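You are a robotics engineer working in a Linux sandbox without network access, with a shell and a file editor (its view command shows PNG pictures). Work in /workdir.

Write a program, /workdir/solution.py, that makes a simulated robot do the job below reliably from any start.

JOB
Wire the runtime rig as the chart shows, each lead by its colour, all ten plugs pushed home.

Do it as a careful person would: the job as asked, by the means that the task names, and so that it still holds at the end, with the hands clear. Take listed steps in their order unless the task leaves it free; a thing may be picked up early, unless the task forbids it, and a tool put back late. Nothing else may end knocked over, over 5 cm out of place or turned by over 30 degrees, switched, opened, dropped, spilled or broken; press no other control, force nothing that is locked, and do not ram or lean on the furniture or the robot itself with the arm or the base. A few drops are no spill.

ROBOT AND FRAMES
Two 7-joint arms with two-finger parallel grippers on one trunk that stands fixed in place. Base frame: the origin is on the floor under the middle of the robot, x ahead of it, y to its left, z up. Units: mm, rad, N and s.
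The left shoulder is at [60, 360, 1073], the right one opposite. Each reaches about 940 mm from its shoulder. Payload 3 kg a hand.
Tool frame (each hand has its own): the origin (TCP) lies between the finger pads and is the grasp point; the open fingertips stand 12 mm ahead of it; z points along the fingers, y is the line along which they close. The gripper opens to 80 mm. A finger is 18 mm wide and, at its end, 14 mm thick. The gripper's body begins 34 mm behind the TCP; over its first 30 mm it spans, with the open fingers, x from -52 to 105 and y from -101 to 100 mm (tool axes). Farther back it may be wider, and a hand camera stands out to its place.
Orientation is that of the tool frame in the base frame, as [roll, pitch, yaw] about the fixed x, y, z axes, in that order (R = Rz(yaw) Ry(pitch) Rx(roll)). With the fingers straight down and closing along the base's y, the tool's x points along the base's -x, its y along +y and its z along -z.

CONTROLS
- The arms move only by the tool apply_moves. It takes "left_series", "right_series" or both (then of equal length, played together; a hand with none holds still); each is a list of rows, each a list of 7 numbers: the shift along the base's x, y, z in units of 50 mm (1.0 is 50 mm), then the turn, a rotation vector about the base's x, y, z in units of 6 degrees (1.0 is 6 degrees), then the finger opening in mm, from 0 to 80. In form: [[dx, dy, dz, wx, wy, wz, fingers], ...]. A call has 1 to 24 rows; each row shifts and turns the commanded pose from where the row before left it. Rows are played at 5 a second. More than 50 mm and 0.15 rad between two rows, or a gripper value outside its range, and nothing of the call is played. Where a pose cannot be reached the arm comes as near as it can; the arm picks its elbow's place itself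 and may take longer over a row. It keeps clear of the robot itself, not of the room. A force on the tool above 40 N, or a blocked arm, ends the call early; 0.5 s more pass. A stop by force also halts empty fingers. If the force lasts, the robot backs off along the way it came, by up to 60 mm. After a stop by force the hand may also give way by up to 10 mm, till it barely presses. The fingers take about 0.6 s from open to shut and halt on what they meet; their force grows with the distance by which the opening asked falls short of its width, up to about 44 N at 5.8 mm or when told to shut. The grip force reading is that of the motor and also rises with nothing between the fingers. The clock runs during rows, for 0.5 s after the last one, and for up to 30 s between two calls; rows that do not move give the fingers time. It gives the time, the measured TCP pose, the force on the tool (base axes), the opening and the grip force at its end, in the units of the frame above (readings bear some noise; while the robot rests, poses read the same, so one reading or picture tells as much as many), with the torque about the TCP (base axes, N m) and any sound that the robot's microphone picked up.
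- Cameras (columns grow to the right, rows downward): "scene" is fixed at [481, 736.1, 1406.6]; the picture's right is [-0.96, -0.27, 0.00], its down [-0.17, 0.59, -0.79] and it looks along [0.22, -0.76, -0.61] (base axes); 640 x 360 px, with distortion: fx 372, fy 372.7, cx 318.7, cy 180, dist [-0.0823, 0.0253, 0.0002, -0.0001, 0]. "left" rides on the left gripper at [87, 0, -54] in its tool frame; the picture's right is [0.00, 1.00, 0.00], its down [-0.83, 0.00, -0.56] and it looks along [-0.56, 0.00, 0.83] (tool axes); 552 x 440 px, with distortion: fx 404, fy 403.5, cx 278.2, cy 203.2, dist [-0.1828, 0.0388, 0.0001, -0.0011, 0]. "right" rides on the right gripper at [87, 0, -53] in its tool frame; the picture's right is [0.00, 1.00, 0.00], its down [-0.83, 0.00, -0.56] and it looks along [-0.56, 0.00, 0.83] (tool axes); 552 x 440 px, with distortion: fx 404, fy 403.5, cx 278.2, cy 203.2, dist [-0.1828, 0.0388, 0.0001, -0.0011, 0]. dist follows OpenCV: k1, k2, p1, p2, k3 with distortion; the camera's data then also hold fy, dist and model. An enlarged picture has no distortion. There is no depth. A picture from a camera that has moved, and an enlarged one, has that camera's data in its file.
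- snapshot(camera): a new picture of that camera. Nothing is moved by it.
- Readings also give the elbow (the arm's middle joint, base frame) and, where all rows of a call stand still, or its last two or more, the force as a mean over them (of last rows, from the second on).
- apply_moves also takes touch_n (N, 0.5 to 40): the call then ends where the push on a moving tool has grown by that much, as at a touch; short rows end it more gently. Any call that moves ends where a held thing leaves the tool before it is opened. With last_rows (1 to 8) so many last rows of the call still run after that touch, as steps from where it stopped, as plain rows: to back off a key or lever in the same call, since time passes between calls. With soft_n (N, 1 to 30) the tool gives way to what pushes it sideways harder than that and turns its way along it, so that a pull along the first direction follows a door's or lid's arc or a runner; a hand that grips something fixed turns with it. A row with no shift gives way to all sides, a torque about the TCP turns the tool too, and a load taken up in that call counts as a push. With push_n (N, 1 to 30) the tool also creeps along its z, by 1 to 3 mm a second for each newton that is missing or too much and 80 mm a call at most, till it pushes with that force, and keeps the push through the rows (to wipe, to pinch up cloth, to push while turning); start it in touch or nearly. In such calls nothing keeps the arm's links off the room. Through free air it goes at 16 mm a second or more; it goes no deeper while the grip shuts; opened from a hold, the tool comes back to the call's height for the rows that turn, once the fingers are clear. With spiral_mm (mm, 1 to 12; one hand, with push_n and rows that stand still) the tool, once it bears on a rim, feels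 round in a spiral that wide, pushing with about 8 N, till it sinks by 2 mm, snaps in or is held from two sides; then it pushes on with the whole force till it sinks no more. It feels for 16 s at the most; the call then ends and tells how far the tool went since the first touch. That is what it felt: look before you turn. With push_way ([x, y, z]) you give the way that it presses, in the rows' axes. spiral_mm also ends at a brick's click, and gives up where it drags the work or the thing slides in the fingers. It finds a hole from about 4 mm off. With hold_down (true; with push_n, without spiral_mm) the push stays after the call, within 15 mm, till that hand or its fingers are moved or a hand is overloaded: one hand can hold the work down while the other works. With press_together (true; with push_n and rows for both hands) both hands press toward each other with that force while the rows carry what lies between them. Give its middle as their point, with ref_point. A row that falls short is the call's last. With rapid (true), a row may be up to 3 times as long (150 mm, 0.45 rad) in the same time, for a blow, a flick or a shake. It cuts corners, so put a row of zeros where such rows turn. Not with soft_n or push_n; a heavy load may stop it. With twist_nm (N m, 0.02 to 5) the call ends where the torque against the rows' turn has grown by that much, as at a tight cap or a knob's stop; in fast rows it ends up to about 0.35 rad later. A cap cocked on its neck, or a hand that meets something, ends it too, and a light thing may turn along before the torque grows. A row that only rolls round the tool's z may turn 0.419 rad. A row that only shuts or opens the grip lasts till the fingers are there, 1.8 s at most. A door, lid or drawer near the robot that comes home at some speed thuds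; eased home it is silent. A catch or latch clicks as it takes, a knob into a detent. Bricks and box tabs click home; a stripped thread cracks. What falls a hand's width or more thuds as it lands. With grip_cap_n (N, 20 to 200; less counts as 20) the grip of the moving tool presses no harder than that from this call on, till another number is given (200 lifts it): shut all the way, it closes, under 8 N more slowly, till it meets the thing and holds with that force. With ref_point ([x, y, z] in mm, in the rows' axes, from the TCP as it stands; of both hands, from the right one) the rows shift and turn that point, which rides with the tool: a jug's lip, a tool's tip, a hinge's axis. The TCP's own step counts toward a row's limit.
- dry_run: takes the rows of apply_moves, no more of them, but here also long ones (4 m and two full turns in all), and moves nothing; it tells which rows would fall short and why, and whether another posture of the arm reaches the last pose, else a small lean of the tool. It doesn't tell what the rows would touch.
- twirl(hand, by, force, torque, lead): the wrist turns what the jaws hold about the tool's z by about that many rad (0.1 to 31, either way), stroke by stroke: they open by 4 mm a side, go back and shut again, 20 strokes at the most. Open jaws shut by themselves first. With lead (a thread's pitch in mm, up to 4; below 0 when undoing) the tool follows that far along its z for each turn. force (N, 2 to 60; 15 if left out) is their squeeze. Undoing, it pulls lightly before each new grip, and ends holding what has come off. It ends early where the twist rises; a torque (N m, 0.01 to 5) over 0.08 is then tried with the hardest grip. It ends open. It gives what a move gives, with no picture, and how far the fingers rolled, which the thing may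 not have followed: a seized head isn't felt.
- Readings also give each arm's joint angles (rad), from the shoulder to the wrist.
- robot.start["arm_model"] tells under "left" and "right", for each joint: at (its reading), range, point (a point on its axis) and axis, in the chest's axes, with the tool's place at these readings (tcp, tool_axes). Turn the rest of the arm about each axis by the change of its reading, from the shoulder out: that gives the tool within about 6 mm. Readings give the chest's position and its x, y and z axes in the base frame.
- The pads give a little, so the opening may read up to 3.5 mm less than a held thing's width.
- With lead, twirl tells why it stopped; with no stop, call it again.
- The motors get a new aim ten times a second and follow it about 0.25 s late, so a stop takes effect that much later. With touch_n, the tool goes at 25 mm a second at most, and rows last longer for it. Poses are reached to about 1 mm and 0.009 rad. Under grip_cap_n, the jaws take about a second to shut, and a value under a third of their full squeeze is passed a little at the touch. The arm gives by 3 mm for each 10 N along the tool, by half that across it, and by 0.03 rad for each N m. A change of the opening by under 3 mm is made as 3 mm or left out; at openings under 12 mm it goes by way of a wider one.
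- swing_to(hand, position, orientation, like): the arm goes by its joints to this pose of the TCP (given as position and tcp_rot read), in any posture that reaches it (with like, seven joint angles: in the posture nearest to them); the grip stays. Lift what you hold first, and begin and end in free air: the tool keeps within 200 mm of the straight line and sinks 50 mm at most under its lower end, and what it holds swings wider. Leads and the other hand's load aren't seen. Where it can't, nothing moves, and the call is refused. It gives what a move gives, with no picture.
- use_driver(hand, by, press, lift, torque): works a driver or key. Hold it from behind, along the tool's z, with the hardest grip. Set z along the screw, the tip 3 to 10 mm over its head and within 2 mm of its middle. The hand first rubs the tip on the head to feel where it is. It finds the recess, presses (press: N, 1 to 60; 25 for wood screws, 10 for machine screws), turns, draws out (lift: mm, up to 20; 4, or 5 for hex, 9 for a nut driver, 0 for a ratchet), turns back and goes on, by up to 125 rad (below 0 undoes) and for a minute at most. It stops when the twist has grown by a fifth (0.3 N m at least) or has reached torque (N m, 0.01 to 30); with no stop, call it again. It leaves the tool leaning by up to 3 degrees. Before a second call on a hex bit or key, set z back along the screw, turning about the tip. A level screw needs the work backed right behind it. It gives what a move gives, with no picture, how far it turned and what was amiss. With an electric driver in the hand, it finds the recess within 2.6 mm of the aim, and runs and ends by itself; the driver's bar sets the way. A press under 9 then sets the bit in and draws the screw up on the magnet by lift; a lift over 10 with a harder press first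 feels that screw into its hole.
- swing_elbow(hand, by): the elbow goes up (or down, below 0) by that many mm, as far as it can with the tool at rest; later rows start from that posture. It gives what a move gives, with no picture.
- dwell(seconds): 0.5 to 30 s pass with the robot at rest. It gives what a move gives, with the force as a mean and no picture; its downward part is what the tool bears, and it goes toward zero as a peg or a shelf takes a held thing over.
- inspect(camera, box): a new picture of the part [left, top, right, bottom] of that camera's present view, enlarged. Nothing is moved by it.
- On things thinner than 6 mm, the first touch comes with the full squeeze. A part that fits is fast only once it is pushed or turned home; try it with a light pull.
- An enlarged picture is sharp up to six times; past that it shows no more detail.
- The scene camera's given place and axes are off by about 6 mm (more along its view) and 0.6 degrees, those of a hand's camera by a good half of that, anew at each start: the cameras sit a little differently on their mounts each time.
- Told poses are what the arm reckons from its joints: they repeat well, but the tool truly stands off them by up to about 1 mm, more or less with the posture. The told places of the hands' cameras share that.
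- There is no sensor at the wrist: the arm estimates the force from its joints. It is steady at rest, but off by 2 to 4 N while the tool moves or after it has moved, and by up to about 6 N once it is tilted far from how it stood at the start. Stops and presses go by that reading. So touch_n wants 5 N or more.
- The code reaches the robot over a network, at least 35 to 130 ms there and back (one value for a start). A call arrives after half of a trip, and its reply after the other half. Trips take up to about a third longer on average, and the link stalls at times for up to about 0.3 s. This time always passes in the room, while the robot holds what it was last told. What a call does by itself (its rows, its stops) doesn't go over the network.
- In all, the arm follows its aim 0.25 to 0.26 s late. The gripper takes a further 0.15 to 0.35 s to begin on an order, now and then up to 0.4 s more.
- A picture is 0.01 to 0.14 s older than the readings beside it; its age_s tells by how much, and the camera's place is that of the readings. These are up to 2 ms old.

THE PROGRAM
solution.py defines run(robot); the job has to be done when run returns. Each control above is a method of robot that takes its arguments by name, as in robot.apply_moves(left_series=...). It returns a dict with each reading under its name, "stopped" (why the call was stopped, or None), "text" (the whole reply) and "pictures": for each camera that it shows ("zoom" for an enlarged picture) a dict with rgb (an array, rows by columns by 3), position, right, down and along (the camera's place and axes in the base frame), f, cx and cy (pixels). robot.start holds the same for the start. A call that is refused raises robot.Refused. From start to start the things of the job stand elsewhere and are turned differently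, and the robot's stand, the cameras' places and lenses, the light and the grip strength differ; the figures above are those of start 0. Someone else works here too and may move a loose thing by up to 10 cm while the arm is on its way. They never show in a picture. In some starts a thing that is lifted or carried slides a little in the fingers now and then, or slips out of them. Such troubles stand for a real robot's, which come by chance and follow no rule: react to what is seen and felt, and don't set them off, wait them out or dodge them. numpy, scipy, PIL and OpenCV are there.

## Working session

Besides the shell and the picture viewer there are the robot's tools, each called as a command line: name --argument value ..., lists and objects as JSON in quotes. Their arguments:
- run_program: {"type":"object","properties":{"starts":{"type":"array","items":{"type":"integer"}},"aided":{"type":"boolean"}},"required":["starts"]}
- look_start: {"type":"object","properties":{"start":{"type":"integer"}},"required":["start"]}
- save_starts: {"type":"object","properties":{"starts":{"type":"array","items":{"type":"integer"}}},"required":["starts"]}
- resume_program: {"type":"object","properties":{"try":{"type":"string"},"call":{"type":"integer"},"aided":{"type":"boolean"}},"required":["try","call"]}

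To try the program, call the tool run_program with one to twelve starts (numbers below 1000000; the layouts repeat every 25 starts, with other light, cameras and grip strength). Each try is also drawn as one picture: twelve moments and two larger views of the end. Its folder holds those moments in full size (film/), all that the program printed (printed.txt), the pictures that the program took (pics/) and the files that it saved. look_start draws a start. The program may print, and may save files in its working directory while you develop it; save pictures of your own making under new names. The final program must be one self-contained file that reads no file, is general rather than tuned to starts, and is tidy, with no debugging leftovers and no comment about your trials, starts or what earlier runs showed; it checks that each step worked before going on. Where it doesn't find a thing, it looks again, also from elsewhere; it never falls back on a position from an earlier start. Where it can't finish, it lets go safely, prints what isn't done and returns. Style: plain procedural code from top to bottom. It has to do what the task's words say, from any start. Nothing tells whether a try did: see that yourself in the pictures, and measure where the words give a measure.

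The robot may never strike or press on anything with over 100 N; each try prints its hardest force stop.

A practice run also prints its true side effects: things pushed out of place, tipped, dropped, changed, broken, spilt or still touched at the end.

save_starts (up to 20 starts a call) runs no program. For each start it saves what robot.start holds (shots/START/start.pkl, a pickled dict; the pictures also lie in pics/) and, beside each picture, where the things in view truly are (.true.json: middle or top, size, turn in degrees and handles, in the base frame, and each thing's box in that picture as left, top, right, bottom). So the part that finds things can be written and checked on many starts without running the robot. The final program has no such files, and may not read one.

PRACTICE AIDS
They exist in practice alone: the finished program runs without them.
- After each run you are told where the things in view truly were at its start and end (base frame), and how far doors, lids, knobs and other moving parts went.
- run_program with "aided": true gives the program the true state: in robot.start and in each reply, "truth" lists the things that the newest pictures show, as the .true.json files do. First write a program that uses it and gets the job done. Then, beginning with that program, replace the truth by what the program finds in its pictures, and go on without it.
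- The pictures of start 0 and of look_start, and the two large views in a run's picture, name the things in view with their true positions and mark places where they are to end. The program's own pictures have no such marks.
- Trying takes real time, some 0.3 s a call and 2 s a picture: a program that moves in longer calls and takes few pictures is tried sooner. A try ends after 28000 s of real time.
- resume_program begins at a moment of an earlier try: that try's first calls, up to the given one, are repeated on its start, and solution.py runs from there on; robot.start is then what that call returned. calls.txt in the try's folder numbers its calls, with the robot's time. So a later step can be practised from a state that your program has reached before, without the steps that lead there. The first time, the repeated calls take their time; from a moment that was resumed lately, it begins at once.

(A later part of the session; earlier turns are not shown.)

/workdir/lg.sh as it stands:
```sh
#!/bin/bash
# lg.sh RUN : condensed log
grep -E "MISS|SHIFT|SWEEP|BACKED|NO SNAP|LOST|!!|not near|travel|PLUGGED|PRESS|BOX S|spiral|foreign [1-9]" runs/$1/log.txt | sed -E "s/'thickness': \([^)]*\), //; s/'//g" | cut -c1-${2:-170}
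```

```bash
cd /workdir && cat src/f_grip.py
```

```text
# ---------------------------------------------------------------- taking a plug
# A grip has a hand, the fingers' tilt, how far behind the plug's shoulder the TCP lies (back),
# the hand's turn against the plug (skew), the opening on the way down and a cost.
# A grip on the cable reckons with the pose that the plug would have if the cable ran straight.

def grip_height(tilt):
    """The TCP's height at which the fingertips just clear the bench."""
    return TABLE_Z + 1.2 + 12 * np.cos(tilt) + 9 * np.sin(tilt)


def on_cable(grip):
    return grip["back"] > BODY + BOOT


def grasp_pose(pose, grip):
    place = np.r_[pose[:2], grip_height(grip["tilt"])] + heading(pose[2]) * (BODY / 2 - grip["back"])
    return place, grip_axes(pose[2] + grip["skew"], grip["tilt"])


def expected_shoulder(colour, grip):
    """Where the held plug's shoulder should lie from the TCP: ahead, to the left, up."""
    return np.array([grip["back"], 0, TABLE_Z + PLUGS[colour][0] + 0.2 - grip.get("height", grip_height(grip["tilt"]))])


def home_pose(point, yaw, grip, shoulder):
    """The tool's pose that puts the held plug's shoulder on a socket."""
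    frame = turn(UP, yaw) @ turn([1, 0, 0], grip["roll"])
    return point - frame @ shoulder, grip_axes(yaw, grip["tilt"], grip["roll"])


def hand_gap(cell, pos, rot, opening, rises=(0,)):
    points = pos + hand_points(opening) @ rot.T
    return clearance(cell, np.vstack([points + UP * rise for rise in rises]))


def covered_area(plug, points, colours=WIRING):
    """How many of these points, a square millimetre each, show leads of these colours, the plug itself apart."""
    bench = plug["bench"]
    local = (points - np.r_[plug["pose"][:2], 0]) @ turn(UP, plug["pose"][2])
    inside = plug_outline(plug["colour"], local[..., 0], local[..., 1])
    tail = 0.35 * np.maximum(-local[..., 0] - BODY / 2 - 6, 0)
    area = np.zeros(points.shape[:-1])
    for colour in colours:
        margin = 3.0 if colour in ("black", "white") else 1.5 if colour == plug["colour"] else -np.inf
        own = inside + tail * (colour == plug["colour"]) > -margin
        area += map_values(bench, bench["leads"][colour], points) * ~own
    return area


def clutter(plug, grip):
    """The area of other things where the fingertips come down and, counting more, between them."""
    reach, half = 5 if grip["tilt"] > 0.2 else 10, grip["opening"] / 2
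    along, across = np.arange(-reach, reach + 1.0), np.arange(-half - 15, half + 15.5)
    place = np.r_[grasp_pose(plug["pose"], grip)[0][:2], plug["pose"][2] + grip["skew"]]
    area = covered_area(plug, plug_grid(place, along + 2 * (grip["tilt"] > 0.2), across))
    return float(area.sum(axis=1) @ np.where(abs(across) < half, 1.6, 1.0))


def overhang(cell, plug, grip, across):
    """The area of plugged leads under the fingers' whole length, for each of these places across them."""
    place = np.r_[grasp_pose(plug["pose"], grip)[0][:2], plug["pose"][2] + grip["skew"]]
    along = np.arange(-10 - 25 * np.tan(grip["tilt"]), 10)
    return covered_area(plug, plug_grid(place, along, across), set(cell["plugged"].values())).sum(axis=1)


def overhung(cell, plug, grip):
    """Whether a plugged lead may hang where the open fingers would catch it."""
    return overhang(cell, plug, grip, np.arange(-grip["opening"] / 2 - 2, grip["opening"] / 2 + 2)).sum() > 20


def leans_back(cell, yaw, tilt):
    """Whether a hand turned and tilted like this has its wrist on the robot's side of the instruments."""
    return tilt == 0 or abs(wrap(yaw - rig_yaw(cell))) < 1.6


def grasp_options(cell, plug, tilt, back, skews):
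    """The ways to take a plug with this tilt and at this place along it, with their costs."""
    options = []
    for skew in np.radians(skews):
        if not leans_back(cell, plug["pose"][2] + skew, tilt):
            continue
        slant = abs(np.arctan(np.tan(skew)))
        width = 2 * PLUGS[plug["colour"]][0]
        least = (width + 18 * np.sin(slant)) / np.cos(slant) + 6.5
        for more in (0, 6, 15):
            grip = dict(tilt=tilt, back=back, skew=skew, opening=least + more,
                        thickness=(width - 3 if back < BODY else 0.5, width + 0.5))
            pos, rot = grasp_pose(plug["pose"], grip)
            gap = hand_gap(cell, pos, rot, grip["opening"], (0, 20))
            if gap > 4 and not (on_cable(grip) and overhung(cell, plug, grip)):
                cost = 8 * slant + 0.05 * abs(more - 6) + 0.4 * max(0, 12 - gap) + 0.08 * clutter(plug, grip)
                options.append(dict(grip, cost=cost + 5 * misses_at(cell, pos, 9)))
    return options


def with_hands(options, hands, y):
    """The options for each of these hands, the cheapest first; the far hand costs more."""
    far = {"left": max(0, -y) / 40, "right": max(0, y) / 40}
    return sorted((dict(option, hand=hand, cost=option["cost"] + far[hand]) for option in options for hand in hands),
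                  key=lambda option: option["cost"])


def reachable(cell, hand, pos, rot, second):
    return posture(cell, hand, pos, rot) is not None and posture(cell, hand, pos + second, rot) is not None


def best_roll(cell, colour, socket, tilt, back):
    """The hand's roll about the plug that keeps it off its neighbours at a socket: (cost, roll)."""
    point, yaw = socket_place(cell, socket), cell["boxes"][socket[0]][2]
    fits = []
    for roll in np.radians((0, 7, -7, 14, -14)):
        grip = dict(tilt=tilt, back=back, roll=roll)
        gap = hand_gap(cell, *home_pose(point, yaw, grip, expected_shoulder(colour, grip)), 20)
        fits.append((6 * abs(roll) + max(0, 5 - gap) + 99 * (gap < 1.5), roll))
    return min(fits)


def plan_grip(cell, plug, socket, hands=HANDS):
    """The best grip that both takes the plug from the bench and fits at the socket, or None."""
    point, yaw = socket_place(cell, socket), cell["boxes"][socket[0]][2]
    options = []
    for tilt, back in [(t, b) for t in np.radians((44, 38, 32)) for b in (23, 26, 20)]:
        cost, roll = best_roll(cell, plug["colour"], socket, tilt, back)
        cost += 8 * (TILT - tilt) + 0.15 * abs(back - 23)
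        if cost < 50:
            options += [dict(grip, roll=roll, cost=grip["cost"] + cost)
                        for grip in grasp_options(cell, plug, tilt, back, (0, 10, -10, 20, -20, 32, -32))]
    refused = set()
    for grip in with_hands(options, hands, (point[1] + plug["pose"][1]) / 2):
        hand, key = grip["hand"], (grip["hand"], grip["tilt"], grip["skew"])
        if key not in refused and key[:2] not in refused:
            home = home_pose(point, yaw, grip, expected_shoulder(plug["colour"], grip))
            if not reachable(cell, hand, *home, UP * 25 - heading(yaw) * 55):
                refused.add(key[:2])
            elif reachable(cell, hand, *grasp_pose(plug["pose"], grip), UP * 60):
                return grip
            refused.add(key)
    return None


def in_lane(cell, pose, sockets):
    """Whether a plug lies where the plug and the cable in one of these sockets hang over it."""
    for socket in sockets:
        grasp = np.r_[pose[:2], SOCKET_Z] - heading(pose[2]) * 8
        depth, aside, _ = (socket_place(cell, socket) - grasp) @ turn(UP, cell["boxes"][socket[0]][2])
        if depth < LANE[0] and abs(aside) < LANE[1]:
            return True
    return False


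def free_spots(cell, plug, socket):
    """Places on the way to its socket to lay a plug down, the freest first: (cost, x, y)."""
    yaw, point = rig_yaw(cell), socket_place(cell, socket)
    foreign = [other for colour, pair in WIRING.items() for other in pair
               if colour != plug["colour"] or other in cell["plugged"]]
    spots = []
    for depth, aside in [(d, a) for d in (70, 90, 110, 135) for a in range(-200, 201, 8)]:
        pose = np.r_[(point + turn(UP, yaw) @ (-depth, aside, 0))[:2], yaw]
        way = np.linalg.norm(pose[:2] - plug["pose"][:2])
        if way > 12 and cell["boxes"]["logger"][1] - 110 < pose[1] < cell["boxes"]["supply"][1] + 95:
            grid = plug_grid(pose, np.arange(-25.0, 30), np.arange(-28.0, 29))
            area = covered_area(plug, grid).sum() + 0.2 * map_values(plug["bench"], plug["bench"]["doubt"], grid).sum()
            lanes = sum(in_lane(cell, pose + np.r_[heading(yaw + np.pi / 2)[:2] * off, 0], foreign) for off in (-6, 0, 6))
            spots.append((0.01 * area + 2 * lanes + 0.008 * abs(aside) + 0.025 * way + (depth > LANE[0]), *pose[:2]))
    return sorted(spots)


def cable_allows(cell, plug, grip, pos):
    """Whether the lead reaches a hand at pos from its plugged end, and a pull on its cable gets the plug moving."""
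    behind = grip["back"] - BODY - BOOT
    anchors = [socket_place(cell, socket) - heading(rig_yaw(cell)) * (BODY + BOOT)
               for socket in WIRING[plug["colour"]] if socket in cell["plugged"]]
    return all(np.linalg.norm(pos - anchor) + behind < CABLE_REACH for anchor in anchors) \
        and (not on_cable(grip) or np.linalg.norm(pos[:2] - plug["pose"][:2]) > grip["back"] + 15)


def shift_options(cell, plug, by_cable):
    """The ways to take a plug just to move it, by its body or by its cable."""
    holds_at = [(plug["pose"], back, 0.08 * abs(back - 15)) for back in (15, 4, 26, 36)]
    for count, pose in list(enumerate(cable_course(plug), start=1))[3::3] if by_cable else ():
        back = BODY + BOOT + 5 * count
        holds_at.append((pose + heading(pose[2]) * (back - BODY / 2), back, 2 + 0.03 * back))
    skews = [skew + flip for skew in (0, 20, -20, 40, -40) for flip in (0, 180)]
    return [dict(grip, pose=pose, cost=grip["cost"] + cost + 1.5 * (abs(grip["skew"]) > 2) + 3 * tilt * on_cable(grip))
            for pose, back, cost in holds_at for tilt in np.radians((44, 22, 0))
            for grip in grasp_options(cell, dict(plug, pose=pose), tilt, back, skews)]


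def plan_shift(cell, plug, spots, hands=HANDS, by_cable=True):
    """A grip that only takes a plug to a free spot and turns it toward the instruments, or None."""
    best, tested = None, set()
    for grip in with_hands(shift_options(cell, plug, by_cable), hands, plug["pose"][1]):
        hand, key = grip["hand"], (grip["hand"], grip["tilt"], grip["skew"], max(grip["back"], BODY + BOOT))
        if key in tested or not spots or (best is not None and grip["cost"] + spots[0][0] > best["cost"]):
            continue
        tested.add(key)
        if not reachable(cell, hand, *grasp_pose(grip["pose"], grip), UP * 60):
            continue
        held = dict(grip, skew=np.pi * (abs(grip["skew"]) > 2))
        aims = sorted((cost + 5 * abs(off), x, y, rig_yaw(cell) + off) for cost, x, y in spots
                      for off in np.radians((0, 30, -30, 60, -60, 90, -90)))
        aims = [aim for aim in aims[:400] if leans_back(cell, aim[3] + held["skew"], grip["tilt"])
                and cable_allows(cell, plug, grip, grasp_pose(np.array(aim[1:]), held)[0])]
        for cost, *aim in aims[:20]:
            if best is not None and grip["cost"] + cost >= best["cost"]:
                break
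            pos, rot = grasp_pose(np.array(aim), held)
            if hand_gap(cell, pos, rot, OPENING, (0, 20)) > 6 and reachable(cell, hand, pos, rot, UP * 60):
                best = dict(grip, cost=grip["cost"] + cost, aim=(pos, rot))
    return best


def holds(cell, grip):
    """Whether the fingers stand as far apart as the part of the plug that they were to take is thick."""
    least, most = grip["thickness"]
    return least < cell["now"][grip["hand"] + "_gripper_width"] < most


def let_go(cell, hand):
    """Open the fingers and draw them back and up."""
    opening = max(cell["now"][hand + "_gripper_width"] + 9, 20)
    set_fingers(cell, hand, opening)
    pos, rot = cell["aim"][hand]
    glide(cell, hand, pos + UP * 35 - rot[:, 2] * 25, rot, opening)


def look_closely(cell, plug, grip):
    """Bring the hand over a plug and find the plug again from there; None if it is not there."""
    hand = grip["hand"]
    pos, rot = grasp_pose(plug["pose"], grip)
    if not make_room(cell, hand):
        return None
    wide = [opening for opening in (76, 56, 40) if hand_gap(cell, pos + UP * HOVER, rot, opening) > 6]
    set_fingers(cell, hand, max(wide + [grip["opening"]]))
    if not travel(cell, hand, pos + UP * HOVER, rot):
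        return None
    view = look(cell, hand)
    bench = bench_map(cell, view)
    found = find_plugs(bench, plug["colour"])
    keep("close", view=view, colour=plug["colour"], cell=cell)  #D
    log("close", show(found), "true", true_plugs(plug["colour"]))  #D
    for other in found:
        if np.linalg.norm(other["pose"][:2] - plug["pose"][:2]) < 10 and abs(wrap(other["pose"][2] - plug["pose"][2])) < 0.3:
            return dict(other, bench=bench)
    return None


def side_step(cell, plug, grip):
    """The shift from a plug at which shut fingers come down clear of cables, or None."""
    pos, rot = grasp_pose(plug["pose"], grip)
    left, across = heading(plug["pose"][2] + grip["skew"] + np.pi / 2), np.arange(-75.0, 76)
    areas = overhang(cell, plug, grip, across)
    steps = [(areas[abs(across - 1.15 * step) < 19].sum() + 0.3 * abs(step), step) for step in range(-44, 45, 4)
             if hand_gap(cell, pos + left * step + UP * 13, rot, 0, (0, 20, 40)) > 3]
    log("SWEEP", sorted(steps)[:3])  #D
    return left * min(steps)[1] if steps else None


def close_on(cell, plug, grip):
    """Lower the fingers round a plug, sweeping off any cable above it, and shut them; tells whether they got down."""
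    hand, opening = grip["hand"], grip["opening"]
    pos, rot = grasp_pose(plug["pose"], grip)
    here, axes = tool_pose(cell, hand)
    if np.linalg.norm(pos + UP * HOVER - here) > 25 or Rotation.from_matrix(rot @ axes.T).magnitude() > 0.1:
        set_fingers(cell, hand, opening)
        if not make_room(cell, hand) or not travel(cell, hand, pos + UP * HOVER, rot):
            return False
    aside = side_step(cell, plug, grip) if overhung(cell, plug, grip) else None
    if aside is None:
        glide(cell, hand, pos + UP * (HOVER - 5), rot, opening, rest=3)
        near = glide(cell, hand, pos + UP * 16, rot, opening, stride=12)
    else:
        glide(cell, hand, pos + aside + UP * (HOVER - 5), rot, 2, rest=4)
        near = glide(cell, hand, pos + aside + UP * 13, rot, 2, stride=5, touch_n=14) \
            and glide(cell, hand, pos + UP * 13, rot, 2, stride=5, touch_n=14)
        set_fingers(cell, hand, opening)
        keep("swept", view=look(cell, hand))  #D
    if not near:
        log("not near", tool_pose(cell, hand)[0] - pos, cell["now"][hand + "_force"], cell["now"]["stopped"])  #D
        return False
    glide(cell, hand, pos, rot, opening, stride=5, touch_n=14)
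    log("down", tool_pose(cell, hand)[0] - pos, cell["now"][hand + "_force"], bool(cell["now"]["stopped"]))  #D
    if tool_pose(cell, hand)[0][2] > pos[2] + 4.5:
        return False
    glide(cell, hand, pos, rot, opening)
    set_fingers(cell, hand, 0)
    grip["height"] = tool_pose(cell, hand)[0][2]
    log("shut", cell["now"][hand + "_gripper_width"], cell["now"][hand + "_force"], round(grip["height"] - pos[2], 1))  #D
    return True


def lift(cell, hand, height):
    pos, rot = cell["aim"][hand]
    return glide(cell, hand, np.r_[pos[:2], height], rot, 0, stride=15)


def foreign_area(view, colour, grip):
    """The area of the held plug's body that a cable of another colour covers."""
    pos, rot = view["tool"]
    frame = rot @ grip_axes(0, grip["tilt"]).T @ turn(UP, np.pi * (abs(grip["skew"]) > 2))
    top = pos + frame @ (expected_shoulder(colour, grip) + UP * 3)
    patch, seen = sample(view, plane_grid(top, frame[:, 0], frame[:, 1], np.arange(4 - BODY, -4, 0.5), np.arange(-4.5, 4.6, 0.5)))
    pixels = view["rgb"][::4, ::4].reshape(-1, 3) + 2.0
    tint = np.log((cv2.GaussianBlur(patch, (0, 0), 1.0) + 2) / np.median(pixels[np.ptp(np.log(pixels), axis=1) < 0.45], axis=0))
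    hues = {name: np.subtract(TINTS[name], np.mean(TINTS[name])).round(1) for name in WIRING}
    gaps = {name: np.linalg.norm(tint - tint.mean(-1, keepdims=True) - hue, axis=-1) for name, hue in hues.items()}
    foreign = seen & (np.min(list(gaps.values()), axis=0) < gaps[colour] - 0.2)
    return 0.25 * cv2.morphologyEx(foreign.astype(np.uint8), cv2.MORPH_OPEN, np.ones((4, 4))).sum()


def take(cell, plug, grip, height):
    """Grip a plug and raise it; where that fails or catches a cable as well, leave it lying."""
    hand = grip["hand"]
    if not close_on(cell, plug, grip) or not holds(cell, grip):
        let_go(cell, hand)
        return False
    if lift(cell, hand, height) and holds(cell, grip):
        keep("lifted", view=look(cell, hand), colour=plug["colour"], grip=grip)  #D
        area = 0 if on_cable(grip) else foreign_area(look(cell, hand), plug["colour"], grip)
        log("foreign", area)  #D
        if area < 10:
            return True
    lay_down(cell, grip)
    return False


def held_points(grip):
    """Points along a held plug, in the tool frame."""
    way = -1 if abs(grip["skew"]) > 2 else 1
    return np.array([(way * (min(grip["back"], BODY) + ahead), 0, -14) for ahead in range(-18, 15, 8)]) @ grip_axes(0, grip["tilt"])


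def lay_down(cell, grip):
    """Lower the held plug to the bench and let it go."""
    hand = grip["hand"]
    pos, rot = cell["aim"][hand]
    low = np.r_[pos[:2], grip_height(grip["tilt"]) + 1.5]
    if cell["now"][hand + "_gripper_width"] > 0.5:
        if pos[2] > low[2] + 20:
            glide(cell, hand, low + UP * 16, rot, 0, stride=12)
        glide(cell, hand, low, rot, 0, stride=5, touch_n=8)
    let_go(cell, hand)
```

```bash
cd /workdir && cat src/g_insert.py src/h_main.py
```

```text
# ---------------------------------------------------------------- plugging in

def edge(profile, places, low, high):
    """Where between low and high a line of colours changes most."""
    smooth = cv2.GaussianBlur(profile[None], (0, 0), 1.0)[0]
    change = np.linalg.norm(np.gradient(smooth, axis=0), axis=1) * ((places > low) & (places < high))
    return np.interp(peak(change[None])[1], np.arange(len(places)), places)


def measure_shoulder(cell, view, colour, grip):
    """Where the held plug's shoulder lies from the TCP: at the height of the grasp, and by its apparent width."""
    radius, pin_radius, _ = PLUGS[colour]
    pos, rot = view["tool"]
    frame = rot @ grip_axes(0, grip["tilt"]).T
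    base = pos + frame[:, 2] * expected_shoulder(colour, grip)[2]
    zoom = look(cell, grip["hand"], (view, corners(base, frame, (8, 42), (-16, 16), (0,))))
    along, across = np.arange(10, 38, 0.05), np.arange(-10, 10, 0.05)
    patch = sample(zoom, plane_grid(base, frame[:, 1], frame[:, 0], across, along))[0]
    strips = (abs(across) > pin_radius + 0.9) & (abs(across) < radius - 0.9)
    ahead = edge(patch[:, strips].mean(axis=1), along, 12, 36)
    profile = patch[(along > max(ahead - 6, 16.5)) & (along < max(ahead - 0.8, 17))].mean(axis=0)
    right, left = edge(profile, across, -radius - 2, -radius + 1.5), edge(profile, across, radius - 1.5, radius + 2)
    apparent = base + frame[:, 0] * ahead + frame[:, 1] * (left + right) / 2
    scaled = zoom["origin"] + (apparent - zoom["origin"]) * 2.003 * radius / (left - right)
    log("shoulder", (apparent - pos) @ frame, (scaled - pos) @ frame, "true", [np.r_[(np.r_[p[:3]] + heading(np.radians(p[3])) * (21 - PLUGS[colour][2] / 2) - pos) @ frame, p[3] - np.degrees(np.arctan2(frame[1, 0], frame[0, 0])), p[4] - 90] for p in true_plugs(colour, True) if np.linalg.norm(p[:3] - pos) < 35])  #D
    keep("hand", view=zoom, colour=colour, grip=grip)  #D
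    return (apparent - pos) @ frame, (scaled - pos) @ frame


def push_home(cell, hand, mouth, way, deepest, search):
    """Push in short steps until the plug snaps in; gives that, and how far past the socket's mouth the hand got."""
    idle, aside, force = np.array(cell["now"][hand + "_force"]), np.zeros(3), 0.0
    for _ in range(45):
        pos, rot = cell["aim"][hand]
        glide(cell, hand, pos + way * (2.0 if force < 22 else 1.4) + 0.15 * (aside - aside.clip(-4, 4)), rot, 0)
        depth = (tool_pose(cell, hand)[0] - mouth) @ way
        load = cell["now"][hand + "_force"] - idle
        force = -load @ way
        aside = load + force * way
        log(f"   push {depth:.1f} F {force:.1f}", load, tool_pose(cell, hand)[0] - mouth, "snap" in cell["now"]["text"], bool(cell["now"]["stopped"]))  #D
        on_rim = search and force > (7 if depth < -1.2 else 12) and depth < 0.8
        if on_rim:
            cell["now"] = cell["robot"].apply_moves(**{hand + "_series": [[0] * 7] * 2}, push_n=10, spiral_mm=6,
                                                    push_way=list(way))
            cell["aim"][hand] = tool_pose(cell, hand)
            search, aside, depth = False, np.zeros(3), (tool_pose(cell, hand)[0] - mouth) @ way
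            log("   spiral", tool_pose(cell, hand)[0] - mouth, str(cell["now"]["stopped"])[30:110])  #D
        stuck = depth < 1.5 if on_rim else cell["now"]["stopped"] or force > 34
        if "snap" in cell["now"]["text"] or stuck or depth > deepest:
            break
    return "snap" in cell["now"]["text"], depth


def rear_end(cell, view, socket):
    """The middle of the rear end of a plug's body at its socket, or None if the picture shows no plug there."""
    colour, yaw, step = cell["plugged"][socket], cell["boxes"][socket[0]][2], 0.25
    point, frame = socket_place(cell, socket), turn(UP, yaw)
    along, across = np.arange(-60, -2, step), np.arange(-15, 15, step)
    patch = sample(view, plane_grid(point, frame[:, 0], frame[:, 1], along, across))[0]
    inside = plug_outline(colour, *np.meshgrid(np.arange(-26, -5, step), np.arange(-9, 9, step)))
    template = np.exp(np.clip(inside + 0.5, 0, 1)[..., None] * TINTS[colour]).astype(np.float32)
    row, column, score = peak(likeness(patch, template))
    aside, rough = row * step - 6, along[int(column)] + 11
    flanks = abs(abs(across - aside) - PLUGS[colour][0] + 1.1) < 0.6
    ahead = edge(patch[flanks].mean(axis=0), along, rough - 4, rough + 9)
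    log("seated", socket, round(score, 2), round(-BODY - ahead, 1), round(aside, 1))  #D
    return point + frame @ (ahead, aside, 0) if score > SEATED_LIKENESS else None


def press_home(cell, socket, hand):
    """Take a plug that sticks in its socket by the boot, and push its body home from behind."""
    yaw, point = cell["boxes"][socket[0]][2], socket_place(cell, socket)
    way, rot = heading(yaw), grip_axes(yaw)
    log("PRESS", socket)  #D
    set_fingers(cell, hand, 50)
    if not make_room(cell, hand) or not travel(cell, hand, point - way * 50 + UP * 50, rot):
        return
    view = look(cell, hand)
    keep("press", view=view, cell=cell, socket=socket)  #D
    rear = rear_end(cell, view, socket)
    if rear is None:
        return
    pos = rear - way * 18 + UP * 2.4
    glide(cell, hand, pos + UP * 40, rot, 20, rest=3)
    if glide(cell, hand, pos, rot, 20, stride=5, touch_n=12):
        set_fingers(cell, hand, 0)
        log("boot", cell["now"][hand + "_gripper_width"], cell["now"][hand + "_force"])  #D
        if not push_home(cell, hand, pos, way, 30, search=False)[0]:
            glide(cell, hand, tool_pose(cell, hand)[0], rot, 0)
    let_go(cell, hand)


def insert(cell, colour, socket, grip):
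    """Carry the held plug to its socket and push it in; gives "home", "stuck" (part way in) or None."""
    hand, pin = grip["hand"], PLUGS[colour][2]
    name, label = socket
    shoulder = expected_shoulder(colour, grip)
    for attempt in range(3):
        yaw = cell["boxes"][name][2]
        home, rot = home_pose(socket_place(cell, socket), yaw, grip, shoulder)
        before = home - heading(yaw) * (pin + STAND_OFF)
        if attempt == 0 and not travel(cell, hand, np.r_[before[:2], CARRY_Z], rot, held_points(grip)):
            return None
        if not glide(cell, hand, before, rot, 0, stride=15) or not holds(cell, grip):
            log("LOST", cell["now"][hand + "_gripper_width"], cell["now"]["stopped"])  #D
            return None
        view = look(cell, hand)
        keep("socket", view=view, socket=socket, cell=cell)  #D
        shoulder = measure_shoulder(cell, view, colour, grip)[attempt % 2]
        point = follow_box(cell, view, name).get(label)
        log("socket", socket, point, cell["boxes"][name] * [1, 1, 57.3], true_box(name), "force", cell["now"][hand + "_force"])  #D
        if point is None or shoulder[0] < 17.5:
            return None
        way = heading(cell["boxes"][name][2])
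        home, rot = home_pose(point, cell["boxes"][name][2], grip, shoulder)
        mouth = home - way * pin
        glide(cell, hand, mouth - way * 5, rot, 0, stride=12)
        glide(cell, hand, 2 * (mouth - way * 5) - tool_pose(cell, hand)[0], rot, 0)
        snapped, depth = push_home(cell, hand, mouth, way, pin + min(shoulder[0] - 17, 6), search=True)
        if snapped or depth > 3:
            return "home" if snapped else "stuck"
        log("NO ENTRY")  #D
        glide(cell, hand, tool_pose(cell, hand)[0] - way * (depth + 10), rot, 0, stride=8)
    return None


def review(cell, name):
    """Look at an instrument's plugs and see to those that are not home; tells whether all of them were."""
    y, way = cell["boxes"][name][1], heading(cell["boxes"][name][2])
    view = overview(cell, nearer_hand(y), y, nearer=100)
    if view is None:
        return False
    keep("final", view=view, cell=cell, name=name)  #D
    rears = {socket: rear_end(cell, view, socket) for socket in cell["plugged"] if socket[0] == name}
    missing = [socket for socket, rear in rears.items() if rear is None]
    loose = [socket for socket, rear in rears.items()
             if rear is not None and (socket_place(cell, socket) - rear) @ way > BODY + 2.8]
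    view = overview(cell, nearer_hand(y), y) if missing else None
    if view is not None:
        log("MISSING", missing)  #D
        if len(missing) == len(rears):
            cell["boxes"].update(find_faces(view, [name]))
        for socket in missing:
            if find_socket(view, cell["boxes"][name], *socket, 9) is not None:
                del cell["plugged"][socket]
    for socket in loose:
        press_home(cell, socket, nearer_hand(socket_place(cell, socket)[1]))
    return not missing and not loose


# ---------------------------------------------------------------- the job

def nearest_socket(cell, plug):
    return min(open_sockets(cell, plug["colour"]), key=lambda socket: abs(socket_place(cell, socket)[1] - plug["pose"][1]))


def pairings(cell, colour, plugs):
    """Pairs of plug and socket, the one that disturbs the lead's other end least first."""
    sockets = open_sockets(cell, colour)
    if len(plugs) == 1:
        return [(plugs[0], nearest_socket(cell, plugs[0]))]
    left, right = sorted(plugs, key=lambda plug: -plug["pose"][1])
    spreads = (socket_place(cell, sockets[0])[1] - right["pose"][1], left["pose"][1] - socket_place(cell, sockets[1])[1])
    costs = [max(spread - 80, 3 * (80 - spread)) for spread in spreads]
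    pairs = [(left, sockets[0]), (right, sockets[1])]
    return pairs if costs[0] < costs[1] else pairs[::-1]


def note_miss(cell, plug, grip):
    log("MISS")  #D
    cell["misses"].append(grasp_pose(grip.get("pose", plug["pose"]), grip)[0][:2])


def shift_plug(cell, plug, spots, grip):
    """Move a plug to one of these free spots; tells whether it was moved."""
    log("SHIFT", plug["colour"], show([plug]), show(grip))  #D
    if not on_cable(grip):
        plug = look_closely(cell, plug, grip)
        grip = plug and plan_shift(cell, plug, spots, [grip["hand"]], by_cable=False)
        log("replan", show(grip))  #D
    if not grip:
        return False
    hand, (pos, rot) = grip["hand"], grip["aim"]
    if not take(cell, dict(plug, pose=grip["pose"]), grip, pos[2] + 45):
        return False
    moved = travel(cell, hand, pos + UP * 45, rot, held_points(grip))
    lay_down(cell, grip)
    return moved


def plug_in(cell, plug, socket, grip):
    """Take a plug and push it home; tells whether it got into the socket."""
    hand, colour = grip["hand"], plug["colour"]
    plug = look_closely(cell, plug, grip)
    grip = plug and plan_grip(cell, plug, socket, [hand])
    log("replan", show(grip))  #D
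    if not grip or not take(cell, plug, grip, CARRY_Z):
        return False
    outcome = insert(cell, colour, socket, grip)
    if outcome is None:
        lay_down(cell, grip)
        return False
    let_go(cell, hand)
    cell["plugged"][socket] = colour
    if outcome == "stuck":
        press_home(cell, socket, hand)
    log("PLUGGED", colour, socket, cell["now"]["time"])  #D
    return True


def clear_lanes(cell, colour):
    """Move other leads' plugs away from where this lead will hang over them."""
    sockets = open_sockets(cell, colour)
    y = np.mean([socket_place(cell, socket)[1] for socket in sockets])
    for _ in range(3):
        view = overview(cell, nearer_hand(y), y, nearer=40)
        if view is None:
            return
        bench = bench_map(cell, view)
        keep("lanes", view=view, colour=colour, cell=cell)  #D
        others = [other for other in WIRING if other != colour and open_sockets(cell, other) and bench[other].sum() > 200]
        plugs = [dict(plug, bench=bench) for other in others for plug in find_plugs(bench, other)[:2]
                 if plug["likeness"] > CLEAR_LIKENESS and in_lane(cell, plug["pose"], sockets)]
        if not plugs:
            return
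        plug = min(plugs, key=lambda found: misses_at(cell, found["pose"], 16))
        spots = free_spots(cell, plug, nearest_socket(cell, plug))
        grip = plan_shift(cell, plug, spots)
        if grip is None:
            return
        if not shift_plug(cell, plug, spots, grip):
            note_miss(cell, plug, grip)


def work_on(cell, colour):
    """Do the next thing that a lead needs: plug one end in, or first lay it out for that."""
    checkpoint(cell)  #D
    plugs = seek(cell, colour)
    if not plugs:
        return
    choices = []
    for rank, (plug, socket) in enumerate(pairings(cell, colour, plugs)):
        grip = plan_grip(cell, plug, socket)
        log("plan", colour, socket, show([plug]), show(grip))  #D
        choices.append((grip["cost"] + 3 * rank if grip else np.inf, rank, plug, socket, grip))
    cost, _, plug, socket, grip = min(choices)
    cell["last_seen"][colour] = np.mean([other["pose"][1] for other in plugs if other is not plug] or [plug["pose"][1]])
    spots = free_spots(cell, plug, socket) if cost > SHIFT_COST else None
    shift = spots and plan_shift(cell, plug, spots)
    if shift and shift["cost"] + SHIFT_COST < cost:
        if not shift_plug(cell, plug, spots, shift):
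            note_miss(cell, plug, shift)
    elif grip and not plug_in(cell, plug, socket, grip):
        note_miss(cell, plug, grip)


def run(robot):
    cell = new_cell(robot)
    cell = restore(cell)  #D
    if not cell["boxes"] and not survey(cell):
        print("Nothing is wired: the instruments were not found.")
        return
    steady_boxes(cell)
    for _ in range(3):
        for colour in ("red", "black", "yellow", "white", "green"):
            if open_sockets(cell, colour):
                checkpoint(cell)  #D
                clear_lanes(cell, colour)
            for _ in range(6):
                if open_sockets(cell, colour):
                    work_on(cell, colour)
        checkpoint(cell)  #D
        unsure = [name for name in reversed(BOXES) if not review(cell, name)]
        if not unsure and len(cell["plugged"]) == 2 * len(WIRING):
            break
    for hand in HANDS:
        park(cell, hand)
    for colour in WIRING:
        for name, label in open_sockets(cell, colour):
            print(f"Not done: the {colour} lead is not plugged into {label} on the {name}.")
    for name in unsure:
        print(f"Not sure: a plug on the {name} did not look fully home.")
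```

```bash
cd /workdir && cat > build.sh <<'EOF'
#!/bin/bash
# build.sh [footer]: concatenate src/*.py (+ a development footer) into solution.py; without a footer, the final build
cd /workdir
if [ -n "$1" ]; then cat src/*.py "$@" > solution.py
else cat src/*.py | grep -v '#D$' | sed 's/if not cell\["boxes"\] and not survey/if not survey/; s/ as refusal:/:/' | sed -e :a -e '/^\n*$/{$d;N;ba' -e '}' > solution.py; fi
python3 -m py_compile solution.py; wc -l solution.py
EOF
sed -i 's/NO SNAP/NO ENTRY|boot|MISSING/' lg.sh && ./build.sh && python3 -m pyflakes solution.py 2>&1 | head; ./build.sh foot/dev.py; tail -2 solution.py
```

```text
1357 solution.py
python3.13: No module named pyflakes
1452 solution.py
        _pk.dump(_D["kept"], open("kept.pkl", "wb")); _pk.dump(_D["cells"], open("cells.pkl", "wb"))
RESUME = None
```

run_program --starts '[7,14,15,16,17,18]' --aided true

```text
start 7: the program ran to its end; ended at 799 s after 498 calls; force stops 1, the hardest at 40 N; side effects: none; picture: runs/015_start7/film.png
truly, at the start (base frame, mm): black lead middle [581.0, 145.0, 744.0]; black plug middle [669.0, 200.0, 746.0], turned -77.0 degrees; black plug middle [684.0, 135.0, 746.0], turned -76.0 degrees; red lead middle [593.0, 332.0, 743.0]; red plug middle [697.0, 341.0, 746.0], turned -103.0 degrees; red plug middle [681.0, 277.0, 746.0], turned -103.0 degrees; yellow lead middle [570.0, 80.0, 744.0]; yellow plug middle [669.0, 60.0, 746.0], turned -120.0 degrees; yellow plug middle [635.0, 3.0, 746.0], turned -121.0 degrees; green lead middle [524.0, -246.0, 742.0]; green plug middle [602.0, -178.0, 746.0], turned -68.0 degrees; green plug middle [627.0, -240.0, 746.0], turned -68.0 degrees; white lead middle [607.0, -89.0, 743.0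]; white plug middle [707.0, -66.0, 746.0], turned -96.0 degrees; white plug middle [700.0, -132.0, 746.0], turned -96.0 degrees
truly, at the end (base frame, mm): black lead middle [698.0, 213.0, 769.0]; black plug middle [780.0, 312.0, 782.0], turned -90.0 degrees; black plug middle [778.0, 118.0, 782.0], turned -90.0 degrees; red lead middle [683.0, 215.0, 763.0]; red plug middle [779.0, 256.0, 782.0], turned -91.0 degrees; red plug middle [779.0, 172.0, 782.0], turned -90.0 degrees; yellow lead middle [703.0, 80.0, 764.0]; yellow plug middle [747.0, 42.0, 752.0], turned -176.0 degrees; green lead middle [683.0, -127.0, 767.0]; green plug middle [769.0, -54.0, 782.0], turned -97.0 degrees; green plug middle [777.0, -204.0, 781.0], turned -89.0 degrees; white lead middle [680.0, -184.0, 763.0]; white plug middle [760.0, -107.0, 782.0], turned -97.0 degrees; white plug middle [777.0, -260.0, 782.0], turned -90.0 degrees; runtime logger middle [851.0, -232.0, 795.0], turned -90.0 degrees; alcohol bottle cap middle [825.0, 665.0, 894.0], turned -80.0 degrees
Not done: the yellow lead is not plugged into LED OUT on the driver.

start 14: the program ran to its end; ended at 599 s after 426 calls; force stops 0; side effects: none; picture: runs/015_start14/film.png
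truly, at the start (base frame, mm): black lead middle [615.0, 163.0, 743.0]; black plug middle [707.0, 211.0, 746.0], turned -81.0 degrees; black plug middle [717.0, 146.0, 746.0], turned -81.0 degrees; red lead middle [604.0, 280.0, 743.0]; red plug middle [681.0, 351.0, 746.0], turned -65.0 degrees; red plug middle [708.0, 291.0, 746.0], turned -65.0 degrees; yellow lead middle [580.0, -23.0, 743.0]; yellow plug middle [646.0, 53.0, 746.0], turned -60.0 degrees; yellow plug middle [679.0, -4.0, 746.0], turned -60.0 degrees; green lead middle [608.0, -225.0, 743.0]; green plug middle [709.0, -236.0, 746.0], turned -115.0 degrees; green plug middle [683.0, -298.0, 746.0], turned -116.0 degrees; white lead middle [641.0, -193.0, 744.0]; white plug middle [696.0, -106.0, 746.0], turned -51.0 degrees; white plug middle [736.0, -157.0, 746.0], turned -51.0 degrees; bench supply middle [846.0, 292.0, 795.0], turned -87.0 degrees
truly, at the end (base frame, mm): black lead middle [680.0, 209.0, 768.0]; black plug middle [748.0, 314.0, 782.0], turned -87.0 degrees; black plug middle [779.0, 118.0, 782.0], turned -90.0 degrees; red lead middle [669.0, 204.0, 763.0]; red plug middle [749.0, 258.0, 782.0], turned -87.0 degrees; red plug middle [778.0, 172.0, 782.0], turned -90.0 degrees; yellow lead middle [681.0, 26.0, 765.0]; yellow plug middle [774.0, 64.0, 782.0], turned -90.0 degrees; yellow plug middle [774.0, -13.0, 782.0], turned -90.0 degrees; green lead middle [688.0, -142.0, 764.0]; green plug middle [777.0, -67.0, 782.0], turned -90.0 degrees; green plug middle [777.0, -205.0, 782.0], turned -89.0 degrees; white lead middle [691.0, -180.0, 762.0]; white plug middle [777.0, -121.0, 782.0], turned -90.0 degrees; white plug middle [778.0, -260.0, 782.0], turned -90.0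 degrees; runtime logger middle [851.0, -232.0, 795.0], turned -90.0 degrees

start 15: the program ran to its end; ended at 28 s after 12 calls; force stops 0; side effects: none; picture: runs/015_start15/film.png
truly, at the start (base frame, mm): black lead middle [605.0, 44.0, 743.0]; black plug middle [707.0, 65.0, 746.0], turned -97.0 degrees; black plug middle [698.0, 0.0, 746.0], turned -97.0 degrees; red lead middle [612.0, 139.0, 743.0]; red plug middle [698.0, 197.0, 746.0], turned -75.0 degrees; red plug middle [716.0, 133.0, 746.0], turned -75.0 degrees; yellow lead middle [609.0, -145.0, 743.0]; yellow plug middle [696.0, -95.0, 746.0], turned -79.0 degrees; yellow plug middle [708.0, -159.0, 746.0], turned -79.0 degrees; green lead middle [570.0, -345.0, 743.0]; green plug middle [671.0, -327.0, 746.0], turned -99.0 degrees; green plug middle [661.0, -392.0, 746.0], turned -99.0 degrees; white lead middle [522.0, -137.0, 743.0]; white plug middle [625.0, -132.0, 746.0], turned -106.0 degrees; white plug middle [607.0, -195.0, 746.0], turned -106.0 degrees; runtime logger middle [850.0, -382.0, 795.0], turned -90.0 degrees
truly, at the end (base frame, mm): black lead middle [605.0, 44.0, 743.0]; black plug middle [707.0, 65.0, 746.0], turned -97.0 degrees; black plug middle [698.0, 0.0, 746.0], turned -97.0 degrees; red lead middle [612.0, 139.0, 743.0]; red plug middle [698.0, 197.0, 746.0], turned -75.0 degrees; red plug middle [716.0, 133.0, 746.0], turned -75.0 degrees; yellow lead middle [609.0, -145.0, 743.0]; yellow plug middle [696.0, -95.0, 746.0], turned -79.0 degrees; yellow plug middle [708.0, -159.0, 746.0], turned -79.0 degrees; green lead middle [570.0, -345.0, 743.0]; green plug middle [671.0, -327.0, 746.0], turned -99.0 degrees; green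 plug middle [661.0, -392.0, 746.0], turned -99.0 degrees; white lead middle [522.0, -137.0, 743.0]; white plug middle [625.0, -132.0, 746.0], turned -106.0 degrees; white plug middle [607.0, -195.0, 746.0], turned -106.0 degrees; light sphere middle [870.0, -217.0, 817.0], turned -90.0 degrees
Nothing is wired: the instruments were not found.

start 16: the program ran to its end; ended at 626 s after 439 calls; force stops 0; side effects: none; picture: runs/015_start16/film.png
truly, at the start (base frame, mm): black lead middle [582.0, 164.0, 743.0]; black plug middle [682.0, 192.0, 746.0], turned -93.0 degrees; black plug middle [679.0, 126.0, 746.0], turned -93.0 degrees; red lead middle [601.0, 337.0, 743.0]; red plug middle [705.0, 347.0, 746.0], turned -103.0 degrees; red plug middle [690.0, 282.0, 746.0], turned -103.0 degrees; yellow lead middle [564.0, 31.0, 744.0]; yellow plug middle [666.0, 49.0, 746.0], turned -98.0 degrees; yellow plug middle [651.0, -17.0, 747.0], turned -99.0 degrees; green lead middle [554.0, -197.0, 743.0]; green plug middle [652.0, -167.0, 746.0], turned -92.0 degrees; green plug middle [650.0, -233.0, 746.0], turned -92.0 degrees; white lead middle [641.0, -14.0, 743.0]; white plug middle [743.0, -7.0, 746.0], turned -106.0 degrees; white plug middle [726.0, -71.0, 746.0], turned -104.0 degrees; runtime logger middle [828.0, -235.0, 795.0], turned -95.0 degrees
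truly, at the end (base frame, mm): black lead middle [682.0, 202.0, 766.0]; black plug middle [758.0, 308.0, 782.0], turned -73.0 degrees; black plug middle [778.0, 119.0, 782.0], turned -91.0 degrees; red lead middle [680.0, 203.0, 764.0]; red plug middle [774.0, 254.0, 782.0], turned -73.0 degrees; red plug middle [778.0, 172.0, 782.0], turned -91.0 degrees; yellow lead middle [682.0, 24.0, 763.0]; yellow plug middle [773.0, 64.0, 782.0], turned -90.0 degrees; yellow plug middle [775.0, -12.0, 781.0], turned -89.0 degrees; green lead middle [686.0, -137.0, 765.0]; green plug middle [777.0, -66.0, 782.0], turned -90.0 degrees; green plug middle [777.0, -207.0, 782.0], turned -90.0 degrees; white lead middle [688.0, -191.0, 766.0]; white plug middle [778.0, -263.0, 782.0], turned 90.0 degrees; white plug middle [777.0, -120.0, 782.0], turned 90.0 degrees; runtime logger middle [851.0, -235.0, 795.0], turned -90.0 degrees

start 17: the program ran to its end; ended at 700 s after 478 calls; force stops 0; side effects: none; picture: runs/015_start17/film.png
truly, at the start (base frame, mm): black lead middle [556.0, 45.0, 743.0]; black plug middle [657.0, 69.0, 746.0], turned -95.0 degrees; black plug middle [651.0, 3.0, 746.0], turned -95.0 degrees; red lead middle [571.0, 195.0, 743.0]; red plug middle [670.0, 225.0, 746.0], turned -92.0 degrees; red plug middle [668.0, 159.0, 746.0], turned -92.0 degrees; yellow lead middle [564.0, -95.0, 744.0]; yellow plug middle [657.0, -55.0, 746.0], turned -84.0 degrees; yellow plug middle [662.0, -119.0, 747.0], turned -89.0 degrees; green lead middle [503.0, -447.0, 743.0]; green plug middle [572.0, -371.0, 746.0], turned -61.0 degrees; green plug middle [604.0, -429.0, 746.0], turned -61.0 degrees; white lead middle [584.0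, -145.0, 743.0]; white plug middle [682.0, -177.0, 746.0], turned -126.0 degrees; white plug middle [642.0, -229.0, 746.0], turned -126.0 degrees; bench supply middle [812.0, 136.0, 795.0], turned -89.0 degrees
truly, at the end (base frame, mm): black lead middle [637.0, 61.0, 768.0]; black plug middle [714.0, 162.0, 782.0], turned -88.0 degrees; black plug middle [729.0, -32.0, 782.0], turned -90.0 degrees; red lead middle [626.0, 59.0, 764.0]; red plug middle [715.0, 106.0, 782.0], turned -89.0 degrees; red plug middle [728.0, 22.0, 782.0], turned -90.0 degrees; yellow lead middle [626.0, -131.0, 762.0]; yellow plug middle [725.0, -86.0, 782.0], turned -91.0 degrees; yellow plug middle [709.0, -180.0, 781.0], turned -85.0 degrees; green lead middle [627.0, -295.0, 768.0]; green plug middle [716.0, -234.0, 782.0], turned -84.0 degrees; green plug middle [726.0, -348.0, 782.0], turned -93.0 degrees; white lead middle [679.0, -296.0, 789.0]; white plug middle [722.0, -288.0, 782.0], turned -85.0 degrees; white plug middle [724.0, -404.0, 782.0], turned -93.0 degrees; runtime logger middle [798.0, -380.0, 795.0], turned -93.0 degrees
Not sure: a plug on the sphere did not look fully home.

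start 18: the program ran to its end; ended at 1262 s after 602 calls; force stops 15, the hardest at 56 N; side effects: rig driver was pushed out of place; picture: runs/015_start18/film.png
truly, at the start (base frame, mm): black lead middle [579.0, 7.0, 743.0]; black plug middle [666.0, 63.0, 746.0], turned -76.0 degrees; black plug middle [682.0, -1.0, 746.0], turned -76.0 degrees; red lead middle [559.0, 126.0, 743.0]; red plug middle [645.0, 184.0, 746.0], turned -74.0 degrees; red plug middle [663.0, 121.0, 746.0], turned -74.0 degrees; yellow lead middle [576.0, -140.0, 743.0]; yellow plug middle [651.0, -71.0, 746.0], turned -66.0 degrees; yellow plug middle [677.0, -132.0, 746.0], turned -66.0 degrees; green lead middle [612.0, -399.0, 743.0]; green plug middle [709.0, -366.0, 746.0], turned -90.0 degrees; green plug middle [709.0, -432.0, 746.0], turned -90.0 degrees; white lead middle [588.0, -298.0, 743.0]; white plug middle [670.0, -237.0, 746.0], turned -72.0 degrees; white plug middle [691.0, -300.0, 746.0], turned -72.0 degrees
truly, at the end (base frame, mm): black lead middle [647.0, 291.0, 782.0]; black plug middle [759.0, 311.0, 807.0], turned -137.0 degrees; black plug middle [663.0, 156.0, 782.0], turned -139.0 degrees; red lead middle [664.0, 308.0, 816.0]; red plug middle [717.0, 275.0, 802.0], turned -138.0 degrees; red plug middle [702.0, 192.0, 782.0], turned -138.0 degrees; yellow lead middle [661.0, -137.0, 754.0]; yellow plug middle [729.0, -83.0, 746.0], turned -84.0 degrees; yellow plug middle [775.0, -163.0, 782.0], turned -90.0 degrees; green lead middle [685.0, -309.0, 754.0]; green plug middle [775.0, -217.0, 782.0], turned -90.0 degrees; green plug middle [734.0, -451.0, 746.0], turned -152.0 degrees; white lead middle [685.0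, -338.0, 762.0]; white plug middle [776.0, -271.0, 782.0], turned -90.0 degrees; white plug middle [776.0, -410.0, 782.0], turned -91.0 degrees; bench supply middle [803.0, 219.0, 808.0], turned -138.0 degrees
truly, parts that move: fume fan rotor turns from 0 (shut) to 360 (open) degrees: 0 at the start, 0 to 0 on the way, 0 at the end
Not done: the yellow lead is not plugged into LED OUT on the driver.
Not done: the green lead is not plugged into CH 1 on the logger.
Not sure: a plug on the driver did not look fully home.
Not sure: a plug on the supply did not look fully home.
```

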